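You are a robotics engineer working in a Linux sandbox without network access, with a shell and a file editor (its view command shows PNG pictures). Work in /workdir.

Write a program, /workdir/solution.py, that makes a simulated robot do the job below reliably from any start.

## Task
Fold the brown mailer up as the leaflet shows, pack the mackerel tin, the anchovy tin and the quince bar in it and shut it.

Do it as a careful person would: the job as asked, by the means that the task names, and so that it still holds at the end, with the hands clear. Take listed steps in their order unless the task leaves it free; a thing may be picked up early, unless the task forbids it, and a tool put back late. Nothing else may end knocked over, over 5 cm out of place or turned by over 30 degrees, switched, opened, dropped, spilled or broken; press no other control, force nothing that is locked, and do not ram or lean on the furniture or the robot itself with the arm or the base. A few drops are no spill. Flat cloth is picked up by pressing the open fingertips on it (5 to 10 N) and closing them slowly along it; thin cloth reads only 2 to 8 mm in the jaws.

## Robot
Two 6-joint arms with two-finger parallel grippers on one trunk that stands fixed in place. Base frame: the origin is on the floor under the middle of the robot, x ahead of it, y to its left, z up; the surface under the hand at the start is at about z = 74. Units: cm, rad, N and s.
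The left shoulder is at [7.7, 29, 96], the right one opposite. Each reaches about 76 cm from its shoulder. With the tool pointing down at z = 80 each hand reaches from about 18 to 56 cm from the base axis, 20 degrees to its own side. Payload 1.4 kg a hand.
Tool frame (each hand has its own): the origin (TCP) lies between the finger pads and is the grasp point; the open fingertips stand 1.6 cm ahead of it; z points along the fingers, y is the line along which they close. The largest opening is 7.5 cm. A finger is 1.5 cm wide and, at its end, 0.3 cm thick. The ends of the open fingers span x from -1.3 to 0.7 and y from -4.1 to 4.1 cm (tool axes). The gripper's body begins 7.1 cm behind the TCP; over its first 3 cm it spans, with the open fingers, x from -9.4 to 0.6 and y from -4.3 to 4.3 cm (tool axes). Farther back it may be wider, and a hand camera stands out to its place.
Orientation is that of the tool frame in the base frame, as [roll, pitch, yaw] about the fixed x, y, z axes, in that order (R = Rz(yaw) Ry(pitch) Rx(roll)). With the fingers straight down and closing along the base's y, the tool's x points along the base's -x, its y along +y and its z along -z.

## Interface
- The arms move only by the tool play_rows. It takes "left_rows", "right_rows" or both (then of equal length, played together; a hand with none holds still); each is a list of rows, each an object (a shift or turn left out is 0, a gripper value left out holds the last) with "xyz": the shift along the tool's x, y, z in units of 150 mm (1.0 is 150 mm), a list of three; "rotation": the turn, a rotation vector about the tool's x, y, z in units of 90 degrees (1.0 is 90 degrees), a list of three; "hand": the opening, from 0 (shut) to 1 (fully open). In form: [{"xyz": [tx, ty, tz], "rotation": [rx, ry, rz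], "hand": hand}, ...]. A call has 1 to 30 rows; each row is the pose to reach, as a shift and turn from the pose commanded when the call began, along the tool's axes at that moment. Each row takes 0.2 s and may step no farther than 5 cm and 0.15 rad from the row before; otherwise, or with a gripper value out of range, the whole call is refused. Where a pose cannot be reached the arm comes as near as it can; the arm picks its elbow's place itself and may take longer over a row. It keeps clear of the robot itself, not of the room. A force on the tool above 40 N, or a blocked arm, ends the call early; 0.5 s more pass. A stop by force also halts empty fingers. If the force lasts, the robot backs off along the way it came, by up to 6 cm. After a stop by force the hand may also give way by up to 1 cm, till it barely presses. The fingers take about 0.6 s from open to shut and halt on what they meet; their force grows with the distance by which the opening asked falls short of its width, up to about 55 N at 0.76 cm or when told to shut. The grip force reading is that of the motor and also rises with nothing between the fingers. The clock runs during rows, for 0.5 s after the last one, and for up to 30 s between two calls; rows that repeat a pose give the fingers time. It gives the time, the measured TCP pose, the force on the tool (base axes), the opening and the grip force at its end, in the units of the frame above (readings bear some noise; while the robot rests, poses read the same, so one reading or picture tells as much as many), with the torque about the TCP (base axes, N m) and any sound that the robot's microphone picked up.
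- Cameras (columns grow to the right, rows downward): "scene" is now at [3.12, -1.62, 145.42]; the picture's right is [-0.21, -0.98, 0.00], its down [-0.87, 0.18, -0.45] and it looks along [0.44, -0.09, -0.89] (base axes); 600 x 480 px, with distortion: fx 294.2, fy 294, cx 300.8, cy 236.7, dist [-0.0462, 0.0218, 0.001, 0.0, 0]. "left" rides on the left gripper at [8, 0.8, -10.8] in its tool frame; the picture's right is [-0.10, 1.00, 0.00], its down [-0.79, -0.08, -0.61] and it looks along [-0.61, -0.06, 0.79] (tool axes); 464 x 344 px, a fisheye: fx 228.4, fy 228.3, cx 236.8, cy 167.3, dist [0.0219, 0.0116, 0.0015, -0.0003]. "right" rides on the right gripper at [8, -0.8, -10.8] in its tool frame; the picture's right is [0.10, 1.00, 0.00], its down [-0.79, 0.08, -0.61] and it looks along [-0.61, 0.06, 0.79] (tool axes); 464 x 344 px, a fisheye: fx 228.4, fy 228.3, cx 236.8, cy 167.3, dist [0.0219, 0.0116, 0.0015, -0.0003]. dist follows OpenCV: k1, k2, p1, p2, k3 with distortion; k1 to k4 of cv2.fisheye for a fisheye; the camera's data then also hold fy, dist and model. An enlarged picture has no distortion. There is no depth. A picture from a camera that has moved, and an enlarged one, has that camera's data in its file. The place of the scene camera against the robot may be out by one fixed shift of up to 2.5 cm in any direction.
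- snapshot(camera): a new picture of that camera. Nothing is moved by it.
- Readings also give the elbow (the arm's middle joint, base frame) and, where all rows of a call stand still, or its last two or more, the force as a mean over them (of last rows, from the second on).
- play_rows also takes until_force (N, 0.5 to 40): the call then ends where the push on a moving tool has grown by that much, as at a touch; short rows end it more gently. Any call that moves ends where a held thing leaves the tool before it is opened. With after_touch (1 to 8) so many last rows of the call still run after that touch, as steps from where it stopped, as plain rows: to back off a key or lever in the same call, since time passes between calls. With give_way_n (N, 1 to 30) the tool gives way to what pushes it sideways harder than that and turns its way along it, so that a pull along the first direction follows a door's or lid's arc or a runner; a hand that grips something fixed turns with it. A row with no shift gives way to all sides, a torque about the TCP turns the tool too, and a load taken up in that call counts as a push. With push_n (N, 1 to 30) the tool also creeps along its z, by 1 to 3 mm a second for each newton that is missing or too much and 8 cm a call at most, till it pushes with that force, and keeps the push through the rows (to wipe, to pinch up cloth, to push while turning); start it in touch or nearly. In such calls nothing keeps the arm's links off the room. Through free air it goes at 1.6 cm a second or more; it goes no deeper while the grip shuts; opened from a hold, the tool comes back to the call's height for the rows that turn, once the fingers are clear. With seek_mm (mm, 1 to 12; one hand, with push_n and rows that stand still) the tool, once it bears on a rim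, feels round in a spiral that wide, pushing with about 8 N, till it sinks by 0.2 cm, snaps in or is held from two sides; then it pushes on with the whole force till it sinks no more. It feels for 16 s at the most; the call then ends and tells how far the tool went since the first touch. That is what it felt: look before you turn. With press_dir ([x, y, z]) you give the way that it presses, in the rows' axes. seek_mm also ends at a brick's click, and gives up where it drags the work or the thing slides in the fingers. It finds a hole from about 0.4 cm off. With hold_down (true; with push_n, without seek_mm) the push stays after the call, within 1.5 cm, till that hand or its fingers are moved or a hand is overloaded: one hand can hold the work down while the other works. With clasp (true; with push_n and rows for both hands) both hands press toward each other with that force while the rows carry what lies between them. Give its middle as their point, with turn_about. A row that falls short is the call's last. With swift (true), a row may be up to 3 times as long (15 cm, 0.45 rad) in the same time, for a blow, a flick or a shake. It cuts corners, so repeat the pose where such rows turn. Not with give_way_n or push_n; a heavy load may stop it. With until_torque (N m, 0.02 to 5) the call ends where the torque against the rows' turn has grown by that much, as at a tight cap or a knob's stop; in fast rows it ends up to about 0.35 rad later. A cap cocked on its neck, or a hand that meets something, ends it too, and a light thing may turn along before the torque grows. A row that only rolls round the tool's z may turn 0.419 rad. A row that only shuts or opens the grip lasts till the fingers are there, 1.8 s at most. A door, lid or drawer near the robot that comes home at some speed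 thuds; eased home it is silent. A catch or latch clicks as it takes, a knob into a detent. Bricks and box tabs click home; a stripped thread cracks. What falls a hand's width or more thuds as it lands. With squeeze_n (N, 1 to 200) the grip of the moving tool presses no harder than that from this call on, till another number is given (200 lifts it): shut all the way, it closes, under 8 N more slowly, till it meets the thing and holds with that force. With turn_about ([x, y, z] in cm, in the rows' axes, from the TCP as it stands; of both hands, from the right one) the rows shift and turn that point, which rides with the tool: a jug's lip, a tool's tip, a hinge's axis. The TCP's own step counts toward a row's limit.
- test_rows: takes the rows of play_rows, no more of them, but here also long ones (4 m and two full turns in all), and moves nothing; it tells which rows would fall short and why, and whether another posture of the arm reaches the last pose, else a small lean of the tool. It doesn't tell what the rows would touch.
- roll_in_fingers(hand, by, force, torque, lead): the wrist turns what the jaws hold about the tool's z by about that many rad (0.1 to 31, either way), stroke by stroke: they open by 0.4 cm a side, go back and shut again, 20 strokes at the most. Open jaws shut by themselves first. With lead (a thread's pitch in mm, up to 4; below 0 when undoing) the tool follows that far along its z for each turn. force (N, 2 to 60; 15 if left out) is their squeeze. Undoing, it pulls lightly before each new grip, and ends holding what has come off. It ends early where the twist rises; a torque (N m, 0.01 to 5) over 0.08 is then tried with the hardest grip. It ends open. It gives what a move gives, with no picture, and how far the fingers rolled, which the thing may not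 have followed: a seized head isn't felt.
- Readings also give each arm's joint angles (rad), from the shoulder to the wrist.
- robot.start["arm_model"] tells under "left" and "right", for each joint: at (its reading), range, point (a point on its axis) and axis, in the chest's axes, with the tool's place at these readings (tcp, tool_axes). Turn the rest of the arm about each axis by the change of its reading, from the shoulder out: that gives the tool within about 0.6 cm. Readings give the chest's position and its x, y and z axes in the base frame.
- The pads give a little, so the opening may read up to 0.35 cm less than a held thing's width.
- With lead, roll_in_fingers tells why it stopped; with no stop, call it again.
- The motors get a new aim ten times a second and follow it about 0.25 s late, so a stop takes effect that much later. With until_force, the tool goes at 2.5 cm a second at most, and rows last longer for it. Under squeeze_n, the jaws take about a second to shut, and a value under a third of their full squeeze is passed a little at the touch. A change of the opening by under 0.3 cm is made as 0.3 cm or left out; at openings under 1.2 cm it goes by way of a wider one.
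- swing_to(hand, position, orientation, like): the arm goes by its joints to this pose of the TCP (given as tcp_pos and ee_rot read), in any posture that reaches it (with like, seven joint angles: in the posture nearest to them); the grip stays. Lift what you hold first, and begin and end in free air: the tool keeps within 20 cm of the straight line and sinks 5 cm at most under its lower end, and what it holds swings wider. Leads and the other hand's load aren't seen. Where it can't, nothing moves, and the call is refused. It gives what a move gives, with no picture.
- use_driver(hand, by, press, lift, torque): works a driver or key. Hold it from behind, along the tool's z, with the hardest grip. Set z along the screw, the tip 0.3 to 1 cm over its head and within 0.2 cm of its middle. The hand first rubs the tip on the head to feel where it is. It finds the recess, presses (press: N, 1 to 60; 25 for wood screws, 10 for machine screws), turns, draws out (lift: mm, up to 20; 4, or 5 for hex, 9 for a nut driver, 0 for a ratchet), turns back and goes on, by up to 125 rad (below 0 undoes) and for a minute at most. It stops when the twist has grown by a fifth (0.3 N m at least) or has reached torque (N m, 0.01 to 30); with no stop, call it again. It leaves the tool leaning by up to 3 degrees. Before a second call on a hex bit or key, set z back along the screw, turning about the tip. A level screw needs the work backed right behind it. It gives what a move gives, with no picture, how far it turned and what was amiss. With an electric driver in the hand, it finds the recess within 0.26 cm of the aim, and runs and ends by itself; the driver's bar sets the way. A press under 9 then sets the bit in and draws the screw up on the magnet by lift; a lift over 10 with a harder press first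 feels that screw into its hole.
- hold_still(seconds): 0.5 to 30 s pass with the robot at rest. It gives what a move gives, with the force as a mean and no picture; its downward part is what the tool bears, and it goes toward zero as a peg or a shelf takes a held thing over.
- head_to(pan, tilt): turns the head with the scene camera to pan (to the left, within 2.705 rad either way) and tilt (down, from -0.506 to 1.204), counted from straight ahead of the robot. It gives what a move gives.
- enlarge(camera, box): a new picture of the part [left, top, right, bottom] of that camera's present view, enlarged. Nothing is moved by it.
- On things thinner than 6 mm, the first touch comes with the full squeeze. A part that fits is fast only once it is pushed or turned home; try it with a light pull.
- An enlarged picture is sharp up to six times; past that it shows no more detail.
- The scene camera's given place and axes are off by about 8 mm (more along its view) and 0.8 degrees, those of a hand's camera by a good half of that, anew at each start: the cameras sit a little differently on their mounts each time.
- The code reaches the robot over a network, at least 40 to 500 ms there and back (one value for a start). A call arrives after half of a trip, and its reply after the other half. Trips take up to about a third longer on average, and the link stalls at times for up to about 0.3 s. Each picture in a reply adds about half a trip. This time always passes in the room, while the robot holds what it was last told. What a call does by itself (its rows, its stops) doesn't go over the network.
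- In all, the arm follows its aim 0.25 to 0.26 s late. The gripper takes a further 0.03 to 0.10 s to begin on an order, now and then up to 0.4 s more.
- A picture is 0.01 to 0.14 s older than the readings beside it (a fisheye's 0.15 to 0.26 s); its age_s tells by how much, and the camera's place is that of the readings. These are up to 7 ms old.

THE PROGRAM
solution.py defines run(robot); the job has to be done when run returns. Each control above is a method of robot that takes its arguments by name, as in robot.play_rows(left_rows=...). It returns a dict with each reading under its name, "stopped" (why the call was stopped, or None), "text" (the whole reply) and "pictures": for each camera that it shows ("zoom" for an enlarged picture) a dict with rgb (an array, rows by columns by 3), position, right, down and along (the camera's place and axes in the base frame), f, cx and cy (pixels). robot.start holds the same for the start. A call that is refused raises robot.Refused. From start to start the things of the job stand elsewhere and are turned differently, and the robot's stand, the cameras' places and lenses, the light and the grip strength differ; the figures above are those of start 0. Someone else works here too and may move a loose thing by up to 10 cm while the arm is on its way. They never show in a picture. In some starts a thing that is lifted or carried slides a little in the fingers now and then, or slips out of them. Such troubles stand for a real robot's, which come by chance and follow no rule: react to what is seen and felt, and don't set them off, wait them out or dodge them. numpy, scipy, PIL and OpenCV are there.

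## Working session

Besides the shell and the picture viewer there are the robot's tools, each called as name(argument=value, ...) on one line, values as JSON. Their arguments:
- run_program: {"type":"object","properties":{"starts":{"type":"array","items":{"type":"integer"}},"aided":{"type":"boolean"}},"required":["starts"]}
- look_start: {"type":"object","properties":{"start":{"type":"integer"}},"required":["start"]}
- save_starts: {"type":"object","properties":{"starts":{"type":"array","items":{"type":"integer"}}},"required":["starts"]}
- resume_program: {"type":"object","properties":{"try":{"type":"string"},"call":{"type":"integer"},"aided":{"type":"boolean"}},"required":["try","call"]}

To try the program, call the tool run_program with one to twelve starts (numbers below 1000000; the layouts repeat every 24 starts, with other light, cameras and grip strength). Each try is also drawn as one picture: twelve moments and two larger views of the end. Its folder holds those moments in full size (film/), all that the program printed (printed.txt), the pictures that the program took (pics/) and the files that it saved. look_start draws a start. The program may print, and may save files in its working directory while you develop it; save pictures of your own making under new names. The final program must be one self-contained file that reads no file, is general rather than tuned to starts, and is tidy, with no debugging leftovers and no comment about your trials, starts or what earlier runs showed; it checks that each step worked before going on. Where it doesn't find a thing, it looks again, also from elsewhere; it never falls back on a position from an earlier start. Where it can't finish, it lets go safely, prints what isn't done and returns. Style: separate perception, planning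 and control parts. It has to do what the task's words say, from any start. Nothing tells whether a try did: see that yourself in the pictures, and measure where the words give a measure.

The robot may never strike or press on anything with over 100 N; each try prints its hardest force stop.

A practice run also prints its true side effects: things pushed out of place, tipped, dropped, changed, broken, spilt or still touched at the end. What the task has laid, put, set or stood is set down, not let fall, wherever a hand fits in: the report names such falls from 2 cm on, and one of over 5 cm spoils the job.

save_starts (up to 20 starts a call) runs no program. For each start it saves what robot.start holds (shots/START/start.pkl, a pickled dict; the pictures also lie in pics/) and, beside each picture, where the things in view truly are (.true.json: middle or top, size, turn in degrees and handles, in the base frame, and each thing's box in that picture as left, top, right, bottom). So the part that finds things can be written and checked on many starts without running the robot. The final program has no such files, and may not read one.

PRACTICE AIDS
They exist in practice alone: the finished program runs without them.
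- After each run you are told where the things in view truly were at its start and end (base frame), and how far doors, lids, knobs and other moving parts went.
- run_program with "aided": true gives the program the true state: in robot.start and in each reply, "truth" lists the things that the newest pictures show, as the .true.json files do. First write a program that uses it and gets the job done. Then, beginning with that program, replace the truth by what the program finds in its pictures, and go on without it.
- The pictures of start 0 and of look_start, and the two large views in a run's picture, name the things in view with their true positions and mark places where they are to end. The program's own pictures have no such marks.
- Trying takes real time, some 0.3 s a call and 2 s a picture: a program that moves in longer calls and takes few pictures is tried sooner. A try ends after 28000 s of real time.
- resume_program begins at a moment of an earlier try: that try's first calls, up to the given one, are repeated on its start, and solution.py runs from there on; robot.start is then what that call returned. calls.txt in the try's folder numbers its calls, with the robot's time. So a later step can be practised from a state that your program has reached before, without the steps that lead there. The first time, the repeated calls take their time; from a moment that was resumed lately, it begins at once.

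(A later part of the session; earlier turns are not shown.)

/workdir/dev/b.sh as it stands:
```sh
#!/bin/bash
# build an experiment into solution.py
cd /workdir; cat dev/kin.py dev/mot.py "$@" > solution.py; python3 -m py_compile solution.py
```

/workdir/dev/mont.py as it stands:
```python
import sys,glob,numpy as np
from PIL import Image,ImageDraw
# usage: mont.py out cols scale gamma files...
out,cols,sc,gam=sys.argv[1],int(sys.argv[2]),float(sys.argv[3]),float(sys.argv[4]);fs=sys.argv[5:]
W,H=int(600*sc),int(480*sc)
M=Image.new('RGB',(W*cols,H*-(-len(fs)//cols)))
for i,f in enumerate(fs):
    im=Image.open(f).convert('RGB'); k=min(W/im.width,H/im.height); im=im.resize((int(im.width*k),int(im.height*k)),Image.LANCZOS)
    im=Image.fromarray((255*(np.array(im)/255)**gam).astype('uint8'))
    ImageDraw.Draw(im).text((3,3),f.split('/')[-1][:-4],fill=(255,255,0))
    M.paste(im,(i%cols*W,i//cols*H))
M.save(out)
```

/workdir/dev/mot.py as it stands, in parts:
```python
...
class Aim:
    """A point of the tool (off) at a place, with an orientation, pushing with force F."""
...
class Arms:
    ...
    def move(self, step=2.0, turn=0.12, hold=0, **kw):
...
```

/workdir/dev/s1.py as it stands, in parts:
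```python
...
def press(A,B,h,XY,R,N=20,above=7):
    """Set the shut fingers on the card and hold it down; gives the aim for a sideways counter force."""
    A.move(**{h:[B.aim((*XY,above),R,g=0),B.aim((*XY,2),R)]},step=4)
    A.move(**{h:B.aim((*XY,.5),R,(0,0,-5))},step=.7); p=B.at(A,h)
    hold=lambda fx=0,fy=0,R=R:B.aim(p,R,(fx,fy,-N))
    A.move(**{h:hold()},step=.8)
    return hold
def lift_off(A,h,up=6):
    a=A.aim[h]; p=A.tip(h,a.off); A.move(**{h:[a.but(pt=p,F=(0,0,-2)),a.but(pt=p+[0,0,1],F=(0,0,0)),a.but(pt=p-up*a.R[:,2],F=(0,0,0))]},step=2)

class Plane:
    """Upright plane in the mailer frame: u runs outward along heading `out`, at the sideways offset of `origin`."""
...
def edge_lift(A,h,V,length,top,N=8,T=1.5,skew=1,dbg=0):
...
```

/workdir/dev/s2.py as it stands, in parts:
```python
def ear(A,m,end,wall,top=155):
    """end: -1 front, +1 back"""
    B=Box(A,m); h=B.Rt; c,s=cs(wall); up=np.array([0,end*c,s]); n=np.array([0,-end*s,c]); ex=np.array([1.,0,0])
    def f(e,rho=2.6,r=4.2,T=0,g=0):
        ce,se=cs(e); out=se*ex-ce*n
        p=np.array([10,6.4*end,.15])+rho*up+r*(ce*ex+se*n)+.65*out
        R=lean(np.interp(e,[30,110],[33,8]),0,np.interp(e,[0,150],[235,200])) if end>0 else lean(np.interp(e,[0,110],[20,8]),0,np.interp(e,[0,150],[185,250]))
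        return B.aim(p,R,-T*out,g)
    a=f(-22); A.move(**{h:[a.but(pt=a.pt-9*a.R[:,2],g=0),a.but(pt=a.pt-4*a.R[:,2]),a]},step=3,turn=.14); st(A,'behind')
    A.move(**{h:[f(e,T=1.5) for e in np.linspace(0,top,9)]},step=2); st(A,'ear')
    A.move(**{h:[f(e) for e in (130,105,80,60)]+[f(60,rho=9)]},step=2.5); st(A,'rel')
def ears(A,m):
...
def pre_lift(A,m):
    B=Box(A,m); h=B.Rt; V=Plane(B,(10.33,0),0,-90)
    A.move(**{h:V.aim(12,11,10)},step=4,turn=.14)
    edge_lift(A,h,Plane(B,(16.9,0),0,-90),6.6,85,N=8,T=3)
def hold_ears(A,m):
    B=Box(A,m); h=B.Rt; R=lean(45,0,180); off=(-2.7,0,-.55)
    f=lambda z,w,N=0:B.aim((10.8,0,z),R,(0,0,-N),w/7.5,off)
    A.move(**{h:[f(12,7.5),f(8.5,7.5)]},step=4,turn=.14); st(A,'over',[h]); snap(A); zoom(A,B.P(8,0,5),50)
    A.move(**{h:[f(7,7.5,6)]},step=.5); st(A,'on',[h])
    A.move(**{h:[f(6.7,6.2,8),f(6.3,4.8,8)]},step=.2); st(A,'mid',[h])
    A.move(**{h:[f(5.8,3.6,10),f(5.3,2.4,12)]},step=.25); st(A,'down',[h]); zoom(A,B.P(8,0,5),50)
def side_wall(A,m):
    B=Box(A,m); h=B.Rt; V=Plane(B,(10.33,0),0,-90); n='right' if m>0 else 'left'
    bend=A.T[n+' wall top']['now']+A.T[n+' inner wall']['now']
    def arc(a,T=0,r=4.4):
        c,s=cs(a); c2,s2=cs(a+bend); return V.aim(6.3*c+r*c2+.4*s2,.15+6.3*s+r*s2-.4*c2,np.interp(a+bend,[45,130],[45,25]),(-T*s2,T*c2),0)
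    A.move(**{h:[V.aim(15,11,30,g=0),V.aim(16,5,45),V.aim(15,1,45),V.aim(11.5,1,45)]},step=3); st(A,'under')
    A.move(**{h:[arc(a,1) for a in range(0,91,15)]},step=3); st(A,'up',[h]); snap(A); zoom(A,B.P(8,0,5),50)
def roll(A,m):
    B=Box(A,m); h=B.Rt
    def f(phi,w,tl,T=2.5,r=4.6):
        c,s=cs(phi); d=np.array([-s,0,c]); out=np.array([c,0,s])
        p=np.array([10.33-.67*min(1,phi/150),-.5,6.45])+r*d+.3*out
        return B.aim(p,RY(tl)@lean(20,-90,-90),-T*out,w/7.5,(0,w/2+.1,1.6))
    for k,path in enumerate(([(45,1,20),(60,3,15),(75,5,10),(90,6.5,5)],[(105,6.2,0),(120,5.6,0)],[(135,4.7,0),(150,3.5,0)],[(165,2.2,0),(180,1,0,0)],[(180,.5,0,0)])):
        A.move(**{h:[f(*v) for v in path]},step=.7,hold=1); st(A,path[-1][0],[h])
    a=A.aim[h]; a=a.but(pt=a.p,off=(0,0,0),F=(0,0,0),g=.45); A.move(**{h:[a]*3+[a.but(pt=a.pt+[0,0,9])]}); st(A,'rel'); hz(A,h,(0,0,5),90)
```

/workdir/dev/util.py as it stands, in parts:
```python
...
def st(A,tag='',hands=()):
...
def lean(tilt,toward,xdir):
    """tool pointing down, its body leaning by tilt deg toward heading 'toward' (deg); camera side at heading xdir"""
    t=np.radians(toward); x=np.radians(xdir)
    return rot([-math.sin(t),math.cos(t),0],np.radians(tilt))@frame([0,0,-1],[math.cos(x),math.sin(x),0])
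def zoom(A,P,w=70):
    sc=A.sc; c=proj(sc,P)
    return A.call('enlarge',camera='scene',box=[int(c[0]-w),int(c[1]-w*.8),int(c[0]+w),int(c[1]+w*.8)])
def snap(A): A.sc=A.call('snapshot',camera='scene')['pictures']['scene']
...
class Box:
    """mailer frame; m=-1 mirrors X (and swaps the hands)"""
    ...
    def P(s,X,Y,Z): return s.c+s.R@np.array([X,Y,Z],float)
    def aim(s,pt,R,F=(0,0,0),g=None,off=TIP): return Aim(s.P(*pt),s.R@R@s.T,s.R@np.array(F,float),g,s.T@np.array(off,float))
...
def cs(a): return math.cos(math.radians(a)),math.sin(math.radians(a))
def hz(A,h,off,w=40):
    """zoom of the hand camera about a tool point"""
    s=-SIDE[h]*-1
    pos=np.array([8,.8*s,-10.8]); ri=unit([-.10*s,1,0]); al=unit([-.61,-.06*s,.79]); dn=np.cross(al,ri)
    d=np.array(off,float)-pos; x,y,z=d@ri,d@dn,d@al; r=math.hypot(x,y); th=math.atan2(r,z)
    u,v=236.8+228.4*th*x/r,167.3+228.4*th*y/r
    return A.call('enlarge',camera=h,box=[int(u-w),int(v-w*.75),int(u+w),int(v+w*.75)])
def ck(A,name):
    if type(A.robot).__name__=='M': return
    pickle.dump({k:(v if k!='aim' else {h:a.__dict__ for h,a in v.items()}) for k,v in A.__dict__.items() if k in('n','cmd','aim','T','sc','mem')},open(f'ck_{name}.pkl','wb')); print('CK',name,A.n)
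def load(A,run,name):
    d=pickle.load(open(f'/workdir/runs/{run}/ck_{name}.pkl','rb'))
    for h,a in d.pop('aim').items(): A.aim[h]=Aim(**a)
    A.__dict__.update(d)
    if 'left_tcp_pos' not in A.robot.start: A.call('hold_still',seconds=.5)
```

View /workdir/tmp/m.png

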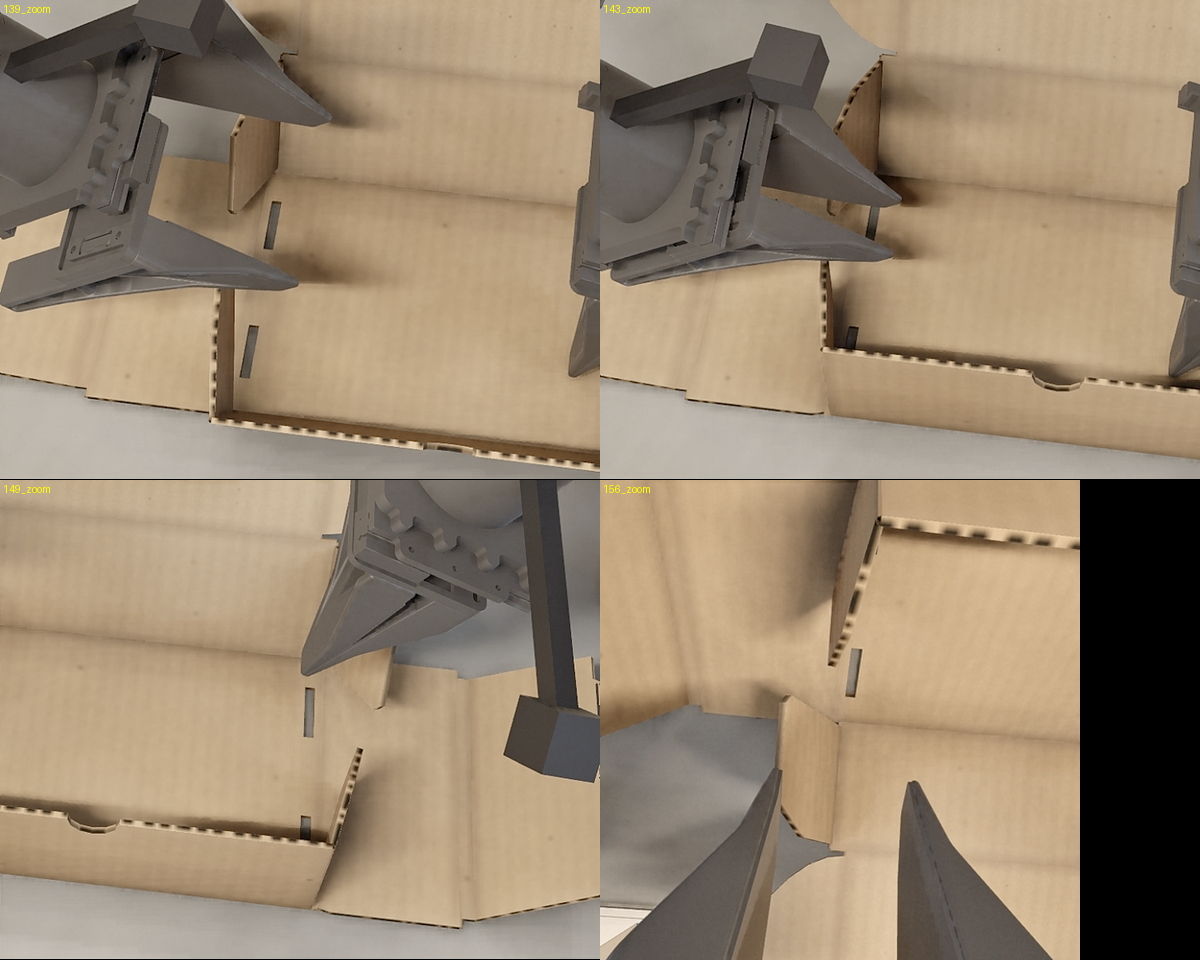

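```bash
cd /workdir; python3 - <<'E'
s=open('dev/s2.py').read()
a=s.index('def hold_ears'); b=s.index('def roll')
s=s[:a]+'''def hold_ears(A,m):
    B=Box(A,m); h=B.Rt; R=lean(45,0,180); off=(-2.7,0,-.55)
    f=lambda Y,z,w,N=0:B.aim((10.8,Y,z),R,(0,0,-N),w/7.5,off)
    A.move(**{h:[f(0,11,7.5)]},step=4,turn=.14)
    for Y,N in ((1.9,3),(-1.6,3),(0,7)):
        A.move(**{h:[f(Y,8.2,7.5)]},step=1,hold=1)
        A.move(**{h:[f(Y,6.5,7.5,N)]},step=.6); st(A,'on',[h])
        A.move(**{h:[f(Y*(1-t),6.5-1.5*t**1.5,7.5-4.3*t,N*(1+.5*t)) for t in np.linspace(.125,1,8)]},step=2); st(A,'down',[h])
        if Y: A.move(**{h:[f(0,8.2,3.2)]},step=1.5); st(A,'up')
def side_wall(A,m):
    B=Box(A,m); h=B.Rt; V=Plane(B,(10.33,0),0,-90)
    def arc(a,T=0,r=9.3):
        c,s=cs(a); return V.aim(r*c,.15+r*s,np.interp(a,[45,100],[45,25]),(-T*s,T*c),0)
    A.move(**{h:[V.aim(15,11,30,g=0),V.aim(16,5,45),V.aim(15,1,45),V.aim(9.5,1,45)]},step=3); st(A,'under',[h])
    A.move(**{h:[arc(a,1.5) for a in range(15,46,15)]},step=2); st(A,'half',[h])
    A.move(**{h:[arc(a,1.5) for a in (60,75,90,103)]},step=2); st(A,'up',[h]); snap(A); zoom(A,B.P(0,0,5),75)
'''+s[b:]
s=s.replace("(45,1,20),(60,3,15)","(45,1,20,2.5,3.7),(60,3,15,2.5,4.3)")
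open('dev/s2.py','w').write(s)
E
cat > dev/e1.py <<'E'
def run(robot):
    A=Arms(robot); load(A,'054_start23','ears2')
    hold_ears(A,-1); lift_off(A,'right',11); st(A,'free'); ck(A,'held')
    if min(A.T['front wall']['now'],A.T['back wall']['now'])<80: return
    side_wall(A,1); ck(A,'side'); roll(A,1); ck(A,'roll')
E
dev/b.sh dev/util.py dev/s1.py dev/s2.py dev/e1.py
```

```text
(no output)
```

resume_program(try="054_start23", call=101, aided=true)

```text
start 23: the program ran to its end; ended at 251 s after 13 calls; force stops 0; side effects: prize box left front ear is still touched; picture: runs/055_start23/film.png
truly, at the start (base frame, cm): brown mailer middle [43.9, 2.1, 74.1], turned 170.0 degrees; mackerel tin middle [63.2, 33.2, 75.0], turned 96.0 degrees; brown mailer inside top [43.8, 1.7, 74.3], turned 170.0 degrees; anchovy tin middle [47.4, 36.6, 74.9], turned -20.0 degrees; quince bar middle [51.7, -30.6, 74.9], turned 93.0 degrees; brown mailer right back ear middle [29.5, -4.8, 74.1], turned to 0.0 degrees (shut 90.0, open 0.0); brown mailer right lid wing middle [29.1, -14.6, 74.1], turned to 0.0 degrees (shut 90.0, open 0.0); brown mailer right front ear middle [32.9, 13.7, 74.1], turned to -0.0 degrees (shut 90.0, open 0.0); brown mailer back wall middle [42.2, -7.3, 74.1], turned to -0.0 degrees (shut 90.0, open 0.0); brown mailer lid middle [40.5, -16.5, 74.1], turned to 0.0 degrees (shut 90.0, open 0.0); brown mailer right outer wall middle [30.6, 4.5, 74.1], turned to -0.0 degrees (shut 90.0, open 0.0); brown mailer right wall top middle [27.2, 5.2, 74.1], turned to 0.0 degrees (shut 90.0, open 0.0); brown mailer right inner wall middle [23.8, 5.8, 74.1], turned to 0.0 degrees (shut 90.0, open 0.0); brown mailer front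 wall middle [45.6, 11.5, 74.1], turned to 0.0 degrees (shut 90.0, open 0.0); brown mailer tuck flap middle [38.8, -25.4, 74.1], turned to -0.0 degrees (shut 90.0, open 0.0); brown mailer left lid wing middle [51.8, -18.7, 74.1], turned to 0.0 degrees (shut 90.0, open 0.0)
truly, at the end (base frame, cm): brown mailer middle [40.3, 0.1, 74.1], turned -91.0 degrees; mackerel tin middle [63.2, 33.2, 75.0], turned 96.0 degrees; brown mailer inside top [40.7, 0.0, 74.3], turned -91.0 degrees; anchovy tin middle [47.4, 36.6, 74.9], turned -20.0 degrees; quince bar middle [51.7, -30.6, 74.9], turned 93.0 degrees; brown mailer left front ear middle [37.1, 10.4, 77.1], turned to 84.8 degrees (shut 90.0, open 0.0); brown mailer left back ear middle [45.3, 10.6, 77.9], turned to 77.7 degrees (shut 90.0, open 0.0); brown mailer right front ear middle [36.6, -10.5, 77.1], turned to 76.4 degrees (shut 90.0, open 0.0); brown mailer left outer wall middle [40.5, 13.6, 74.1], turned to -0.0 degrees (shut 90.0, open 0.0); brown mailer right back ear middle [45.0, -11.0, 77.9], turned to 69.3 degrees (shut 90.0, open 0.0); brown mailer left wall top middle [40.6, 17.0, 74.2], turned to 0.6 degrees (shut 90.0, open 0.0); brown mailer front wall middle [34.0, 0.2, 77.3], turned to 92.1 degrees (shut 90.0, open 0.0); brown mailer right outer wall middle [40.1, -13.4, 74.2], turned to 0.0 degrees (shut 90.0, open 0.0); brown mailer back wall middle [47.8, -0.1, 77.1], turned to 70.1 degrees (shut 90.0, open 0.0); brown mailer left lid wing middle [51.9, 11.4, 85.8], turned to 0.0 degrees (shut 90.0, open 0.0); brown mailer left inner wall middle [40.7, 20.5, 74.2], turned to 0.0 degrees (shut 90.0, open 0.0)
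truly, parts that move: brown mailer right back ear turns from 90 (shut) to 0 (open) degrees: 0 at the start, 0 to 74.1 on the way, 69.3 at the end; brown mailer right lid wing turns from 90 (shut) to 0 (open) degrees: 0 at the start, 0 to 0.1 on the way, 0.1 at the end; brown mailer right front ear turns from 90 (shut) to 0 (open) degrees: -0 at the start, -0 to 76.5 on the way, 76.4 at the end; brown mailer back wall turns from 90 (shut) to 0 (open) degrees: -0 at the start, -0 to 76.5 on the way, 70.1 at the end; brown mailer lid turns from 90 (shut) to 0 (open) degrees: 0 at the start, -6.6 to 0 on the way, -6.6 at the end; brown mailer right outer wall turns from 90 (shut) to 0 (open) degrees: -0 at the start, -0 to 0.7 on the way, 0 at the end; brown mailer right wall top turns from 90 (shut) to 0 (open) degrees: 0 at the start, -0.1 to 9.6 on the way, 1 at the end; brown mailer right inner wall turns from 90 (shut) to 0 (open) degrees: 0 at the start, -0.1 to 77.3 on the way, 38.2 at the end
104 on box 40.3,0.1,74.1 -91 t0 F=66 B=57 Ld=-7 lfe=82 lbe=78 rfe=76 rbe=72 ri=38  |l -10.9,1.8,6.4 F -0.3,0.0,-1.2
105 down B=76 lfe=84  |l -10.9,0.3,5.1 F 0.5,-0.2,-4.4 w3.15
106 up F=63 B=71 
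108 on  |l -11.0,-1.7,6.5 F 1.0,0.3,-2.7
109 down F=91 lfe=88  |l -10.9,0.3,5.1 F -0.7,-1.2,-2.9 w3.17
110 up F=78 lfe=83 
112 on F=82 lfe=85  |l -11.2,-0.2,6.0 F 0.9,0.5,-5.0
113 down F=92  |l -11.3,-0.6,5.2 F 3.3,1.6,-12.7 w3.25
114 free rbe=69 
CK held 114
```

```bash
cd /workdir; python3 dev/mont.py tmp/m.png 2 1 0.7 runs/055_start23/pics/*_zoom.png
```

```text
Traceback (most recent call last):
  File "/workdir/dev/mont.py", line 8, in <module>
    im=Image.open(f).convert('RGB'); k=min(W/im.width,H/im.height); im=im.resize((int(im.width*k),int(im.height*k)),Image.LANCZOS)
       ~~~~~~~~~~^^^
    fp = builtins.open(filename, "rb")
FileNotFoundError: [Errno 2] No such file or directory: 'runs/055_start23/pics/*_zoom.png'
```

```bash
cd /workdir; cat > dev/e1.py <<'E'
def run(robot):
    A=Arms(robot); load(A,'055_start23','held')
    side_wall(A,1); ck(A,'side'); roll(A,1); ck(A,'roll'); zoom(A,Box(A).P(8,0,4),40)
E
dev/b.sh dev/util.py dev/s1.py dev/s2.py dev/e1.py
```

```text
(no output)
```

resume_program(try="055_start23", call=114, aided=true)

```text
start 23: the program ran to its end; ended at 273 s after 13 calls; force stops 0; side effects: prize box left front ear is still touched; picture: runs/056_start23/film.png
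truly, at the start (base frame, cm): brown mailer middle [43.9, 2.1, 74.1], turned 170.0 degrees; mackerel tin middle [63.2, 33.2, 75.0], turned 96.0 degrees; brown mailer inside top [43.8, 1.7, 74.3], turned 170.0 degrees; anchovy tin middle [47.4, 36.6, 74.9], turned -20.0 degrees; quince bar middle [51.7, -30.6, 74.9], turned 93.0 degrees; brown mailer right back ear middle [29.5, -4.8, 74.1], turned to 0.0 degrees (shut 90.0, open 0.0); brown mailer right lid wing middle [29.1, -14.6, 74.1], turned to 0.0 degrees (shut 90.0, open 0.0); brown mailer right front ear middle [32.9, 13.7, 74.1], turned to -0.0 degrees (shut 90.0, open 0.0); brown mailer back wall middle [42.2, -7.3, 74.1], turned to -0.0 degrees (shut 90.0, open 0.0); brown mailer lid middle [40.5, -16.5, 74.1], turned to 0.0 degrees (shut 90.0, open 0.0); brown mailer right outer wall middle [30.6, 4.5, 74.1], turned to -0.0 degrees (shut 90.0, open 0.0); brown mailer right wall top middle [27.2, 5.2, 74.1], turned to 0.0 degrees (shut 90.0, open 0.0); brown mailer right inner wall middle [23.8, 5.8, 74.1], turned to 0.0 degrees (shut 90.0, open 0.0); brown mailer front wall middle [45.6, 11.5, 74.1], turned to 0.0 degrees (shut 90.0, open 0.0); brown mailer tuck flap middle [38.8, -25.4, 74.1], turned to -0.0 degrees (shut 90.0, open 0.0); brown mailer left lid wing middle [51.8, -18.7, 74.1], turned to 0.0 degrees (shut 90.0, open 0.0)
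truly, at the end (base frame, cm): brown mailer middle [40.3, 0.0, 74.1], turned -91.0 degrees; mackerel tin middle [63.2, 33.2, 75.0], turned 96.0 degrees; brown mailer inside top [40.7, 0.0, 74.3], turned -91.0 degrees; anchovy tin middle [47.4, 36.6, 74.9], turned -20.0 degrees; quince bar middle [51.7, -30.6, 74.9], turned 93.0 degrees; brown mailer left front ear middle [37.1, 10.0, 77.1], turned to 92.3 degrees (shut 90.0, open 0.0); brown mailer left back ear middle [45.3, 10.6, 77.9], turned to 77.7 degrees (shut 90.0, open 0.0); brown mailer right front ear middle [36.7, -10.2, 77.1], turned to 83.8 degrees (shut 90.0, open 0.0); brown mailer left outer wall middle [40.6, 13.5, 74.2], turned to 0.8 degrees (shut 90.0, open 0.0); brown mailer right back ear middle [45.1, -11.0, 77.9], turned to 69.3 degrees (shut 90.0, open 0.0); brown mailer front wall middle [34.1, 0.1, 77.3], turned to 92.1 degrees (shut 90.0, open 0.0); brown mailer left wall top middle [40.6, 17.0, 74.2], turned to 0.6 degrees (shut 90.0, open 0.0); brown mailer right outer wall middle [40.1, -13.5, 74.1], turned to -0.0 degrees (shut 90.0, open 0.0); brown mailer back wall middle [47.8, -0.1, 77.1], turned to 70.0 degrees (shut 90.0, open 0.0); brown mailer right lid wing middle [51.6, -11.7, 85.8], turned to 0.1 degrees (shut 90.0, open 0.0); brown mailer right wall top middle [40.1, -16.9, 74.2], turned to 0.4 degrees (shut 90.0, open 0.0)
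truly, parts that move: brown mailer right back ear turns from 90 (shut) to 0 (open) degrees: 0 at the start, 0 to 71.5 on the way, 69.3 at the end; brown mailer right lid wing turns from 90 (shut) to 0 (open) degrees: 0 at the start, 0 to 0.1 on the way, 0.1 at the end; brown mailer right front ear turns from 90 (shut) to 0 (open) degrees: -0 at the start, -0 to 83.8 on the way, 83.8 at the end; brown mailer back wall turns from 90 (shut) to 0 (open) degrees: -0 at the start, -0 to 76.5 on the way, 70 at the end; brown mailer lid turns from 90 (shut) to 0 (open) degrees: 0 at the start, 0 to 0 on the way, 0 at the end; brown mailer right outer wall turns from 90 (shut) to 0 (open) degrees: -0 at the start, -0 to 2.9 on the way, -0 at the end; brown mailer right wall top turns from 90 (shut) to 0 (open) degrees: 0 at the start, 0 to 10.9 on the way, 0.4 at the end; brown mailer right inner wall turns from 90 (shut) to 0 (open) degrees: 0 at the start, 0 to 75.8 on the way, 39.5 at the end
115 under box 40.3,0.0,74.1 -91 t0 F=92 B=70 Ld=-7 lfe=85 lbe=78 rfe=76 rbe=69 rt=2 ri=39  |r 20.0,-0.3,0.4 F -0.2,0.2,0.7
116 half box 40.3,0.1,74.6 -91 t3 lfe=94 lo=3 ro=3 rt=11 ri=76  |r 17.1,0.2,6.6 F -1.7,-0.7,0.2
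117 up box 40.3,0.0,74.1 -91 t0 lfe=92 lo=1 ro=-0  |r 7.6,0.0,9.6 F -0.2,-0.3,-0.9
CK side 119
120 90 rt=0 ri=40  |r 6.0,-1.2,6.1 F -0.1,-0.0,-1.2 w6.5
121 120  |r 7.0,-1.1,4.0 F -0.4,0.6,-2.9 w5.59
122 150  |r 8.5,-1.3,2.4 F -0.0,0.9,-2.8 w3.51
123 180 rfe=82  |r 9.8,-0.7,1.9 F -1.1,0.7,-1.9 w0.91
124 180 rfe=84  |r 10.0,-0.8,2.0 F -1.2,0.5,-1.9 w0.44
125 rel 
CK roll 126
```

```bash
cd /workdir; python3 dev/mont.py tmp/m.png 3 .9 0.7 runs/056_start23/pics/*_zoom.png
```

```text
(no output)
```

View /workdir/tmp/m.png

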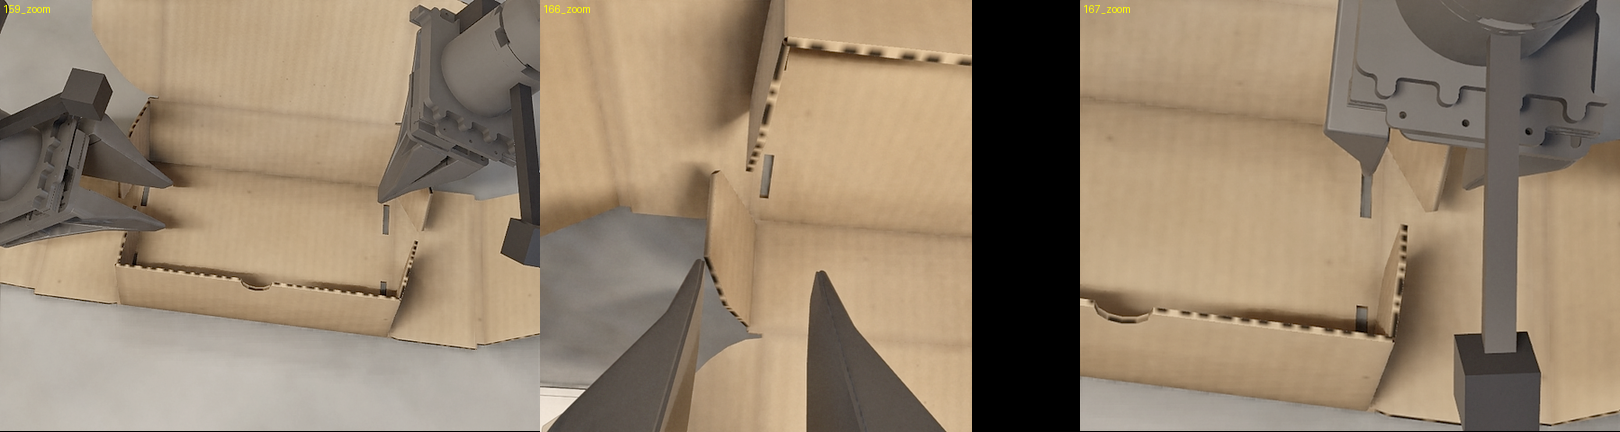

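```bash
cd /workdir; python3 - <<'E'
s=open('dev/s2.py').read()
a=s.index('def hold_ears'); b=s.index('def side_wall')
s=s[:a]+'''def stroke_ear(A,m,end,stay=False):
    B=Box(A,m); h=B.Rt; R=lean(45,0,180); wall=A.T['back wall' if end>0 else 'front wall']['now']
    def f(a,N=0,T=0,up=0):
        c,s=cs(a); Y=6.4+5.9*c-3.3*s; w=min(7.5,Y+.3)
        return B.aim((10.6,end*(Y-w/2-.2),5.9*s+3.3*c+up),R,(0,-end*T,-N),w/7.5,(-2.7,0,-.55))
    A.move(**{h:[f(wall,up=4),f(wall,up=1.5)]},step=3,turn=.14,hold=1)
    A.move(**{h:[f(wall,4)]},step=.6); st(A,'on',[h])
    A.move(**{h:[f(a,5,1) for a in np.linspace(wall,95,7)[1:]]},step=2); st(A,'down',[h])
    if stay: A.move(**{h:f(93,14,1)},step=.6); st(A,'stay',[h])
    else: A.move(**{h:[f(85,up=.5),f(80,up=4)]},step=1.5); st(A,'up')
'''+s[b:]
s=s.replace("; snap(A); zoom(A,B.P(0,0,5),75)","; snap(A)").replace("st(A,'rel'); hz(A,h,(0,0,5),90)","st(A,'rel')")
open('dev/s2.py','w').write(s)
E
cat > dev/e1.py <<'E'
def run(robot):
    A=Arms(robot); load(A,'054_start23','ears2')
    stroke_ear(A,-1,1); stroke_ear(A,-1,-1)
    lift_off(A,'right',11); A.move(right=Aim([38,-18,88],lean(10,-90,180)),step=4)
    press(A,Box(A),'left',(-4.5,-1.5),lean(20,180,-90),N=15,above=12); st(A,'held'); ck(A,'held')
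    side_wall(A,1); ck(A,'side'); roll(A,1); ck(A,'roll'); zoom(A,Box(A).P(8,0,4),40)
E
dev/b.sh dev/util.py dev/s1.py dev/s2.py dev/e1.py
```

```text
(no output)
```

resume_program(try="054_start23", call=101, aided=true)

```text
start 23: the program ran to its end; ended at 273 s after 24 calls; force stops 0; side effects: prize box is still touched; picture: runs/057_start23/film.png
truly, at the start (base frame, cm): brown mailer middle [43.9, 2.1, 74.1], turned 170.0 degrees; mackerel tin middle [63.2, 33.2, 75.0], turned 96.0 degrees; brown mailer inside top [43.8, 1.7, 74.3], turned 170.0 degrees; anchovy tin middle [47.4, 36.6, 74.9], turned -20.0 degrees; quince bar middle [51.7, -30.6, 74.9], turned 93.0 degrees; brown mailer right back ear middle [29.5, -4.8, 74.1], turned to 0.0 degrees (shut 90.0, open 0.0); brown mailer right lid wing middle [29.1, -14.6, 74.1], turned to 0.0 degrees (shut 90.0, open 0.0); brown mailer right front ear middle [32.9, 13.7, 74.1], turned to -0.0 degrees (shut 90.0, open 0.0); brown mailer back wall middle [42.2, -7.3, 74.1], turned to -0.0 degrees (shut 90.0, open 0.0); brown mailer lid middle [40.5, -16.5, 74.1], turned to 0.0 degrees (shut 90.0, open 0.0); brown mailer right outer wall middle [30.6, 4.5, 74.1], turned to -0.0 degrees (shut 90.0, open 0.0); brown mailer right wall top middle [27.2, 5.2, 74.1], turned to 0.0 degrees (shut 90.0, open 0.0); brown mailer right inner wall middle [23.8, 5.8, 74.1], turned to 0.0 degrees (shut 90.0, open 0.0); brown mailer front wall middle [45.6, 11.5, 74.1], turned to 0.0 degrees (shut 90.0, open 0.0); brown mailer tuck flap middle [38.8, -25.4, 74.1], turned to -0.0 degrees (shut 90.0, open 0.0); brown mailer left lid wing middle [51.8, -18.7, 74.1], turned to 0.0 degrees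 (shut 90.0, open 0.0)
truly, at the end (base frame, cm): brown mailer middle [40.3, 0.1, 74.1], turned -91.0 degrees; mackerel tin middle [63.2, 33.2, 75.0], turned 96.0 degrees; brown mailer inside top [40.7, 0.1, 74.3], turned -91.0 degrees; anchovy tin middle [47.4, 36.6, 74.9], turned -20.0 degrees; quince bar middle [51.7, -30.6, 74.9], turned 93.0 degrees; brown mailer left front ear middle [36.2, 10.4, 77.7], turned to 83.3 degrees (shut 90.0, open 0.0); brown mailer front wall middle [33.2, 0.2, 77.2], turned to 78.1 degrees (shut 90.0, open 0.0); brown mailer left outer wall middle [40.5, 13.6, 74.2], turned to 0.3 degrees (shut 90.0, open 0.0); brown mailer right front ear middle [35.8, -10.5, 77.7], turned to 76.5 degrees (shut 90.0, open 0.0); brown mailer right back ear middle [45.0, -11.0, 77.9], turned to 69.7 degrees (shut 90.0, open 0.0); brown mailer back wall middle [47.7, 0.0, 77.1], turned to 70.5 degrees (shut 90.0, open 0.0); brown mailer left wall top middle [40.5, 17.0, 74.2], turned to 0.6 degrees (shut 90.0, open 0.0); brown mailer right outer wall middle [40.1, -13.4, 74.2], turned to 0.0 degrees (shut 90.0, open 0.0); brown mailer right lid wing middle [51.5, -11.6, 85.8], turned to 0.1 degrees (shut 90.0, open 0.0); brown mailer right wall top middle [40.0, -16.9, 74.2], turned to 0.3 degrees (shut 90.0, open 0.0); brown mailer right inner wall middle [40.0, -19.7, 76.1], turned to 38.4 degrees (shut 90.0, open 0.0)
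truly, parts that move: brown mailer right back ear turns from 90 (shut) to 0 (open) degrees: 0 at the start, 0 to 71.5 on the way, 69.7 at the end; brown mailer right lid wing turns from 90 (shut) to 0 (open) degrees: 0 at the start, 0 to 0.1 on the way, 0.1 at the end; brown mailer right front ear turns from 90 (shut) to 0 (open) degrees: -0 at the start, -0 to 88.9 on the way, 76.5 at the end; brown mailer back wall turns from 90 (shut) to 0 (open) degrees: -0 at the start, -0 to 82.2 on the way, 70.5 at the end; brown mailer lid turns from 90 (shut) to 0 (open) degrees: 0 at the start, -7.6 to 0 on the way, -7.6 at the end; brown mailer right outer wall turns from 90 (shut) to 0 (open) degrees: -0 at the start, -0 to 12.4 on the way, 0 at the end; brown mailer right wall top turns from 90 (shut) to 0 (open) degrees: 0 at the start, 0 to 9.6 on the way, 0.3 at the end; brown mailer right inner wall turns from 90 (shut) to 0 (open) degrees: 0 at the start, 0 to 70 on the way, 38.4 at the end
103 on box 40.3,0.1,74.1 -91 t0 F=64 B=57 Ld=-7 lfe=83 lbe=78 rfe=76 rbe=72 ri=38  |l -10.9,2.6,6.2 F 0.2,0.4,-1.6 w7.2
104 down B=82  |l -10.8,0.7,5.1 F 0.3,-0.4,-4.5 w2.91
105 up B=71 
107 on  |l -11.1,-3.0,6.2 F 0.8,0.1,-1.9 w6.32
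108 down F=92 lfe=90  |l -10.9,-1.0,5.4 F 0.2,0.5,-3.3 w2.89
109 up F=78 lfe=83 
114 held rbe=70 
CK held 114
115 under rt=2  |r 20.0,-0.3,0.3 F -0.2,0.8,0.7
116 half ro=12 rt=10 ri=70  |r 17.0,0.1,6.6 F -1.5,-0.2,0.4
117 up ro=0 rt=0  |r 7.7,0.1,9.7 F -0.7,-0.2,-1.5
CK side 118
119 90 ri=38  |r 6.0,-1.2,6.1 F -0.2,0.1,-1.5 w6.5
120 120  |r 6.9,-1.2,4.1 F -0.4,0.7,-3.2 w5.59
121 150  |r 8.5,-1.3,2.4 F -0.0,0.8,-2.7 w3.51
122 180 rfe=87  |r 9.4,-0.6,1.9 F -0.3,0.2,-0.9 w0.99
123 180 rfe=89  |r 9.6,-0.7,1.9 F -0.3,0.2,-0.9 w0.57
124 rel rfe=76 
CK roll 124
```

```bash
cd /workdir
python3 - <<'E'
s=open('/workdir/dev/s2.py').read()
s=s.replace("edge_lift(A,h,Plane(B,(16.9,0),0,-90),6.6,85,N=8,T=3)","edge_lift(A,h,V,13.2,45,N=4.5,T=1.5,dbg=1)")
open('/workdir/dev/s2.py','w').write(s)
E
cat > dev/e1.py <<'E'
def run(robot):
    A=Arms(robot); load(A,'047_start23','ears')
    stroke_ear(A,1,1); stroke_ear(A,1,-1); ck(A,'str')
    pre_lift(A,1); ck(A,'pre')
    if A.T['right outer wall']['now']<8: return
    side_wall(A,1); ck(A,'side'); roll(A,1); ck(A,'roll'); zoom(A,Box(A).P(8,0,4),40)
E
dev/b.sh dev/util.py dev/s1.py dev/s2.py dev/e1.py
```

```text
(no output)
```

resume_program(try="047_start23", call=83, aided=true)

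```text
start 23: the program ran to its end; ended at 216 s after 21 calls; force stops 0; side effects: prize box is still touched; picture: runs/058_start23/film.png
truly, at the start (base frame, cm): brown mailer middle [43.9, 2.1, 74.1], turned 170.0 degrees; mackerel tin middle [63.2, 33.2, 75.0], turned 96.0 degrees; brown mailer inside top [43.8, 1.7, 74.3], turned 170.0 degrees; anchovy tin middle [47.4, 36.6, 74.9], turned -20.0 degrees; quince bar middle [51.7, -30.6, 74.9], turned 93.0 degrees; brown mailer right back ear middle [29.5, -4.8, 74.1], turned to 0.0 degrees (shut 90.0, open 0.0); brown mailer right lid wing middle [29.1, -14.6, 74.1], turned to 0.0 degrees (shut 90.0, open 0.0); brown mailer right front ear middle [32.9, 13.7, 74.1], turned to -0.0 degrees (shut 90.0, open 0.0); brown mailer back wall middle [42.2, -7.3, 74.1], turned to -0.0 degrees (shut 90.0, open 0.0); brown mailer lid middle [40.5, -16.5, 74.1], turned to 0.0 degrees (shut 90.0, open 0.0); brown mailer right outer wall middle [30.6, 4.5, 74.1], turned to -0.0 degrees (shut 90.0, open 0.0); brown mailer right wall top middle [27.2, 5.2, 74.1], turned to 0.0 degrees (shut 90.0, open 0.0); brown mailer right inner wall middle [23.8, 5.8, 74.1], turned to 0.0 degrees (shut 90.0, open 0.0); brown mailer front wall middle [45.6, 11.5, 74.1], turned to 0.0 degrees (shut 90.0, open 0.0); brown mailer tuck flap middle [38.8, -25.4, 74.1], turned to -0.0 degrees (shut 90.0, open 0.0); brown mailer left lid wing middle [51.8, -18.7, 74.1], turned to 0.0 degrees (shut 90.0, open 0.0)
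truly, at the end (base frame, cm): brown mailer middle [40.3, 0.1, 74.1], turned -91.0 degrees; mackerel tin middle [63.2, 33.2, 75.0], turned 96.0 degrees; brown mailer inside top [40.7, 0.1, 74.3], turned -91.0 degrees; anchovy tin middle [47.4, 36.6, 74.9], turned -20.0 degrees; quince bar middle [51.7, -30.6, 74.9], turned 93.0 degrees; brown mailer front wall middle [33.3, 0.2, 77.2], turned to 78.0 degrees (shut 90.0, open 0.0); brown mailer left front ear middle [33.4, 13.1, 77.1], turned to -1.0 degrees (shut 90.0, open 0.0); brown mailer left outer wall middle [40.5, 13.6, 74.2], turned to 0.4 degrees (shut 90.0, open 0.0); brown mailer back wall middle [47.8, 0.0, 77.1], turned to 70.4 degrees (shut 90.0, open 0.0); brown mailer left wall top middle [40.6, 17.1, 74.2], turned to 0.6 degrees (shut 90.0, open 0.0); brown mailer left back ear middle [48.0, 12.9, 77.0], turned to -1.0 degrees (shut 90.0, open 0.0); brown mailer right front ear middle [35.8, -10.5, 77.7], turned to 76.5 degrees (shut 90.0, open 0.0); brown mailer right back ear middle [45.0, -10.7, 77.9], turned to 74.2 degrees (shut 90.0, open 0.0); brown mailer right lid wing middle [51.5, -11.6, 85.8], turned to 0.1 degrees (shut 90.0, open 0.0); brown mailer right wall top middle [40.0, -16.9, 74.2], turned to 0.0 degrees (shut 90.0, open 0.0); brown mailer right inner wall middle [40.0, -20.3, 74.3], turned to 0.2 degrees (shut 90.0, open 0.0)
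truly, parts that move: brown mailer right back ear turns from 90 (shut) to 0 (open) degrees: 0 at the start, 0 to 76.4 on the way, 74.2 at the end; brown mailer right lid wing turns from 90 (shut) to 0 (open) degrees: 0 at the start, 0 to 0.1 on the way, 0.1 at the end; brown mailer right front ear turns from 90 (shut) to 0 (open) degrees: -0 at the start, -0 to 80.6 on the way, 76.5 at the end; brown mailer back wall turns from 90 (shut) to 0 (open) degrees: -0 at the start, -0 to 85.2 on the way, 70.4 at the end; brown mailer lid turns from 90 (shut) to 0 (open) degrees: 0 at the start, -6.8 to 0 on the way, -6.8 at the end; brown mailer right outer wall turns from 90 (shut) to 0 (open) degrees: -0 at the start, -0 to 8 on the way, 0.6 at the end; brown mailer right wall top turns from 90 (shut) to 0 (open) degrees: 0 at the start, -0.1 to 9 on the way, 0 at the end; brown mailer right inner wall turns from 90 (shut) to 0 (open) degrees: 0 at the start, -0.1 to 8.4 on the way, 0.2 at the end
85 on box 40.3,0.1,74.1 -91 t0 F=63 B=57 Ld=-7 rfe=76 rbe=74  |r 10.9,2.7,6.5 F -0.5,0.4,-2.4 w6.89
86 down B=85 rbe=76  |r 10.8,0.4,5.4 F -1.0,-0.1,-5.8 w2.86
87 up B=70 rbe=74 
89 on  |r 11.1,-3.0,6.3 F -1.7,0.6,-3.3 w6.45
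90 down F=92 rfe=81  |r 11.0,-1.1,5.4 F -1.3,1.3,-4.4 w2.86
91 up F=78 rfe=76 
CK str 91
96 lift u0 -0.3 z-0.0,0.0 end r13.2 a6/7 ro=3 rt=2 ri=2  |r 23.2,-0.2,1.3 F -4.9,-0.4,3.2
97 lift u0 -0.3 z-0.0,0.0 end r13.2 a11/13 ro=5 rt=6 ri=5  |r 23.1,-0.2,2.4 F -5.1,-0.3,3.2
98 lift u0 -0.3 z-0.0,0.0 end r13.1 a17/18 ro=8 rt=9 ri=8  |r 22.7,-0.2,3.8 F -4.9,-0.1,1.9
99 lift u0 -0.3 z-0.0,0.0 end r11.7 a25/23 ro=1 rt=0 ri=0  |r 20.7,-0.1,5.0 F -1.1,-0.1,1.6
100 lift u0 -0.3 z-0.0,0.0 end r11.4 a32/29  |r 19.7,-0.3,6.1 F -0.1,-0.1,1.8
101 lift u0 -0.3 z-0.0,0.0 end r11.5 a38/34  |r 19.2,-0.2,7.0 F 0.1,-0.7,2.7
102 lift u0 -0.3 z-0.0,0.0 end r11.6 a43/40  |r 18.6,-0.3,7.9 F 0.0,-0.4,2.4
103 lift u0 -0.3 z-0.0,0.0 end r11.8 a48/45  |r 18.0,-0.4,8.7 F -0.1,-0.2,1.8
104 rel 
CK pre 104
```

```bash
cd /workdir; python3 - <<'E'
s=open('/workdir/dev/s2.py').read()
s=s.replace("edge_lift(A,h,V,13.2,45,N=4.5,T=1.5,dbg=1)","edge_lift(A,h,Plane(B,(16.9,0),0,-90),6.6,85,N=10,T=2.5)")
a=s.index('def side_wall'); b=s.index('def roll')
s=s[:a]+'''def side_wall(A,m):
    B=Box(A,m); h=B.Rt; V=Plane(B,(10.33,0),0,-90)
    def arc(a,b,r=3.9,g=None,T=0):
        c,s=cs(a); c2,s2=cs(b); return V.aim(6.95*c+r*c2,.15+6.95*s+r*s2,90-b,(-T*s,T*c),g)
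    A.move(**{h:[V.aim(15,11,30,g=.55),arc(0,45,9),arc(0,45)]},step=3); st(A,'under',[h])
    A.move(**{h:[arc(0,45,g=0)]},hold=4,squeeze_n=200); st(A,'pinch',[h])
    A.move(**{h:[arc(a,b,T=2) for a,b in ((0,60),(15,70),(30,80),(45,90))]},step=1.5); st(A,'half',[h])
    A.move(**{h:[arc(a,b,T=2) for a,b in ((60,95),(75,100),(92,110))]},step=1.5); st(A,'up',[h])
    A.move(**{h:[arc(75,100),arc(60,90),arc(50,80),arc(50,80,g=.4),arc(50,80,g=.4),arc(50,80,9)]},step=2); st(A,'rel'); snap(A)
    def push(a,b,tl,T=1.5,r=4.2):
        c,s=cs(a); c2,s2=cs(b); return V.aim(6.95*c+r*c2+.4*s2,.15+6.95*s+r*s2-.4*c2,tl,(-T*s2,T*c2),0)
    A.move(**{h:[V.aim(11,13,20,g=0),push(35,60,35,0),push(50,80,30),push(70,112,25),push(90,142,20)]},step=2); st(A,'push',[h])
'''+s[b:]
s=s.replace("(45,1,20,2.5,3.7),(60,3,15,2.5,4.3)","(60,3,15,2.5,4.3)").replace("-.5,6.45])","-.2,6.9])")
open('/workdir/dev/s2.py','w').write(s)
E
cat > dev/e1.py <<'E'
def run(robot):
    A=Arms(robot); load(A,'057_start23','held')
    side_wall(A,1); ck(A,'side'); roll(A,1); ck(A,'roll'); zoom(A,Box(A).P(8,-3,4),40)
E
dev/b.sh dev/util.py dev/s1.py dev/s2.py dev/e1.py
```

```text
(no output)
```

resume_program(try="057_start23", call=114, aided=true)

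```text
start 23: the program ran to its end; ended at 282 s after 14 calls; force stops 0; side effects: prize box is still touched; prize box right inner is still touched; picture: runs/059_start23/film.png
truly, at the start (base frame, cm): brown mailer middle [43.9, 2.1, 74.1], turned 170.0 degrees; mackerel tin middle [63.2, 33.2, 75.0], turned 96.0 degrees; brown mailer inside top [43.8, 1.7, 74.3], turned 170.0 degrees; anchovy tin middle [47.4, 36.6, 74.9], turned -20.0 degrees; quince bar middle [51.7, -30.6, 74.9], turned 93.0 degrees; brown mailer right back ear middle [29.5, -4.8, 74.1], turned to 0.0 degrees (shut 90.0, open 0.0); brown mailer right lid wing middle [29.1, -14.6, 74.1], turned to 0.0 degrees (shut 90.0, open 0.0); brown mailer right front ear middle [32.9, 13.7, 74.1], turned to -0.0 degrees (shut 90.0, open 0.0); brown mailer back wall middle [42.2, -7.3, 74.1], turned to -0.0 degrees (shut 90.0, open 0.0); brown mailer lid middle [40.5, -16.5, 74.1], turned to 0.0 degrees (shut 90.0, open 0.0); brown mailer right outer wall middle [30.6, 4.5, 74.1], turned to -0.0 degrees (shut 90.0, open 0.0); brown mailer right wall top middle [27.2, 5.2, 74.1], turned to 0.0 degrees (shut 90.0, open 0.0); brown mailer right inner wall middle [23.8, 5.8, 74.1], turned to 0.0 degrees (shut 90.0, open 0.0); brown mailer front wall middle [45.6, 11.5, 74.1], turned to 0.0 degrees (shut 90.0, open 0.0); brown mailer tuck flap middle [38.8, -25.4, 74.1], turned to -0.0 degrees (shut 90.0, open 0.0); brown mailer left lid wing middle [51.8, -18.7, 74.1], turned to 0.0 degrees (shut 90.0, open 0.0)
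truly, at the end (base frame, cm): brown mailer middle [40.3, 0.1, 74.1], turned -91.0 degrees; mackerel tin middle [63.2, 33.2, 75.0], turned 96.0 degrees; brown mailer inside top [40.7, 0.1, 74.3], turned -91.0 degrees; anchovy tin middle [47.4, 36.6, 74.9], turned -20.0 degrees; quince bar middle [51.7, -30.6, 74.9], turned 93.0 degrees; brown mailer right inner wall middle [40.2, -9.5, 83.1], turned to 56.2 degrees (shut 90.0, open 0.0); brown mailer right wall top middle [40.2, -11.7, 80.6], turned to 4.2 degrees (shut 90.0, open 0.0); brown mailer left front ear middle [35.6, 10.5, 78.0], turned to 83.2 degrees (shut 90.0, open 0.0); brown mailer front wall middle [32.8, 0.2, 77.1], turned to 68.9 degrees (shut 90.0, open 0.0); brown mailer left outer wall middle [40.5, 13.6, 74.2], turned to 0.3 degrees (shut 90.0, open 0.0); brown mailer right front ear middle [35.4, -10.1, 78.0], turned to 84.0 degrees (shut 90.0, open 0.0); brown mailer right outer wall middle [40.2, -10.9, 77.2], turned to 76.7 degrees (shut 90.0, open 0.0); brown mailer back wall middle [47.9, 0.0, 77.1], turned to 68.2 degrees (shut 90.0, open 0.0); brown mailer left wall top middle [40.5, 17.1, 74.2], turned to 0.6 degrees (shut 90.0, open 0.0); brown mailer right lid wing middle [52.0, -11.6, 85.6], turned to 0.1 degrees (shut 90.0, open 0.0); brown mailer left inner wall middle [40.5, 20.5, 74.2], turned to 0.0 degrees (shut 90.0, open 0.0)
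truly, parts that move: brown mailer right back ear turns from 90 (shut) to 0 (open) degrees: 0 at the start, 0 to 124.2 on the way, 83.8 at the end; brown mailer right lid wing turns from 90 (shut) to 0 (open) degrees: 0 at the start, 0 to 0.1 on the way, 0.1 at the end; brown mailer right front ear turns from 90 (shut) to 0 (open) degrees: -0 at the start, -0 to 127 on the way, 84 at the end; brown mailer back wall turns from 90 (shut) to 0 (open) degrees: -0 at the start, -0 to 82.2 on the way, 68.2 at the end; brown mailer lid turns from 90 (shut) to 0 (open) degrees: 0 at the start, -7.6 to 0 on the way, -7.6 at the end; brown mailer right outer wall turns from 90 (shut) to 0 (open) degrees: -0 at the start, -0 to 100.6 on the way, 76.7 at the end; brown mailer right wall top turns from 90 (shut) to 0 (open) degrees: 0 at the start, 0 to 12.6 on the way, 4.2 at the end; brown mailer right inner wall turns from 90 (shut) to 0 (open) degrees: 0 at the start, 0 to 87.8 on the way, 56.2 at the end
115 under box 40.3,0.1,74.1 -91 t0 F=78 B=70 Ld=-8 lfe=83 lbe=78 rfe=76 rbe=70 ri=38  |r 20.3,0.2,3.3 F -1.7,0.0,-1.3 w4.16
116 pinch ro=2 rt=2  |r 20.3,0.2,3.3 F -1.5,-0.2,-1.1 w0.23
117 half ro=43 rt=5 ri=42  |r 15.3,0.3,9.4 F -1.6,-0.9,-0.0 w0.23
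118 up F=74 B=65 rfe=88 rbe=88 ro=86 rt=1 ri=24  |r 9.1,0.2,11.4 F -2.0,-1.2,-2.3 w0.23
119 rel rfe=76 rbe=74 ro=40 ri=39 
121 push F=73 rfe=87 rbe=86 ro=82 rt=6 ri=54  |r 7.3,-0.0,10.0 F -1.0,-0.3,-1.5
CK side 121
122 90 ro=79 rt=12 ri=86  |r 5.3,-0.2,7.5 F -0.0,0.2,-4.5 w6.5
123 120 rfe=89 rbe=101 ro=90 rt=8  |r 4.8,-0.0,6.8 F -0.2,2.8,-11.4 w5.64
124 150 F=71 B=68 rfe=122 rbe=116 ro=98 rt=4  |r 6.0,0.2,6.6 F -1.3,5.8,-19.0 w3.59
125 180 F=69 rfe=126 rbe=123 ro=100 rt=9 ri=82  |r 8.0,0.5,6.9 F -3.6,8.4,-24.3 w1.17
126 180 B=69 rt=13 ri=78  |r 8.3,0.7,6.9 F -3.4,8.2,-24.5 w0.75
127 rel rfe=84 rbe=84 ro=77 rt=4 ri=56 
CK roll 127
```

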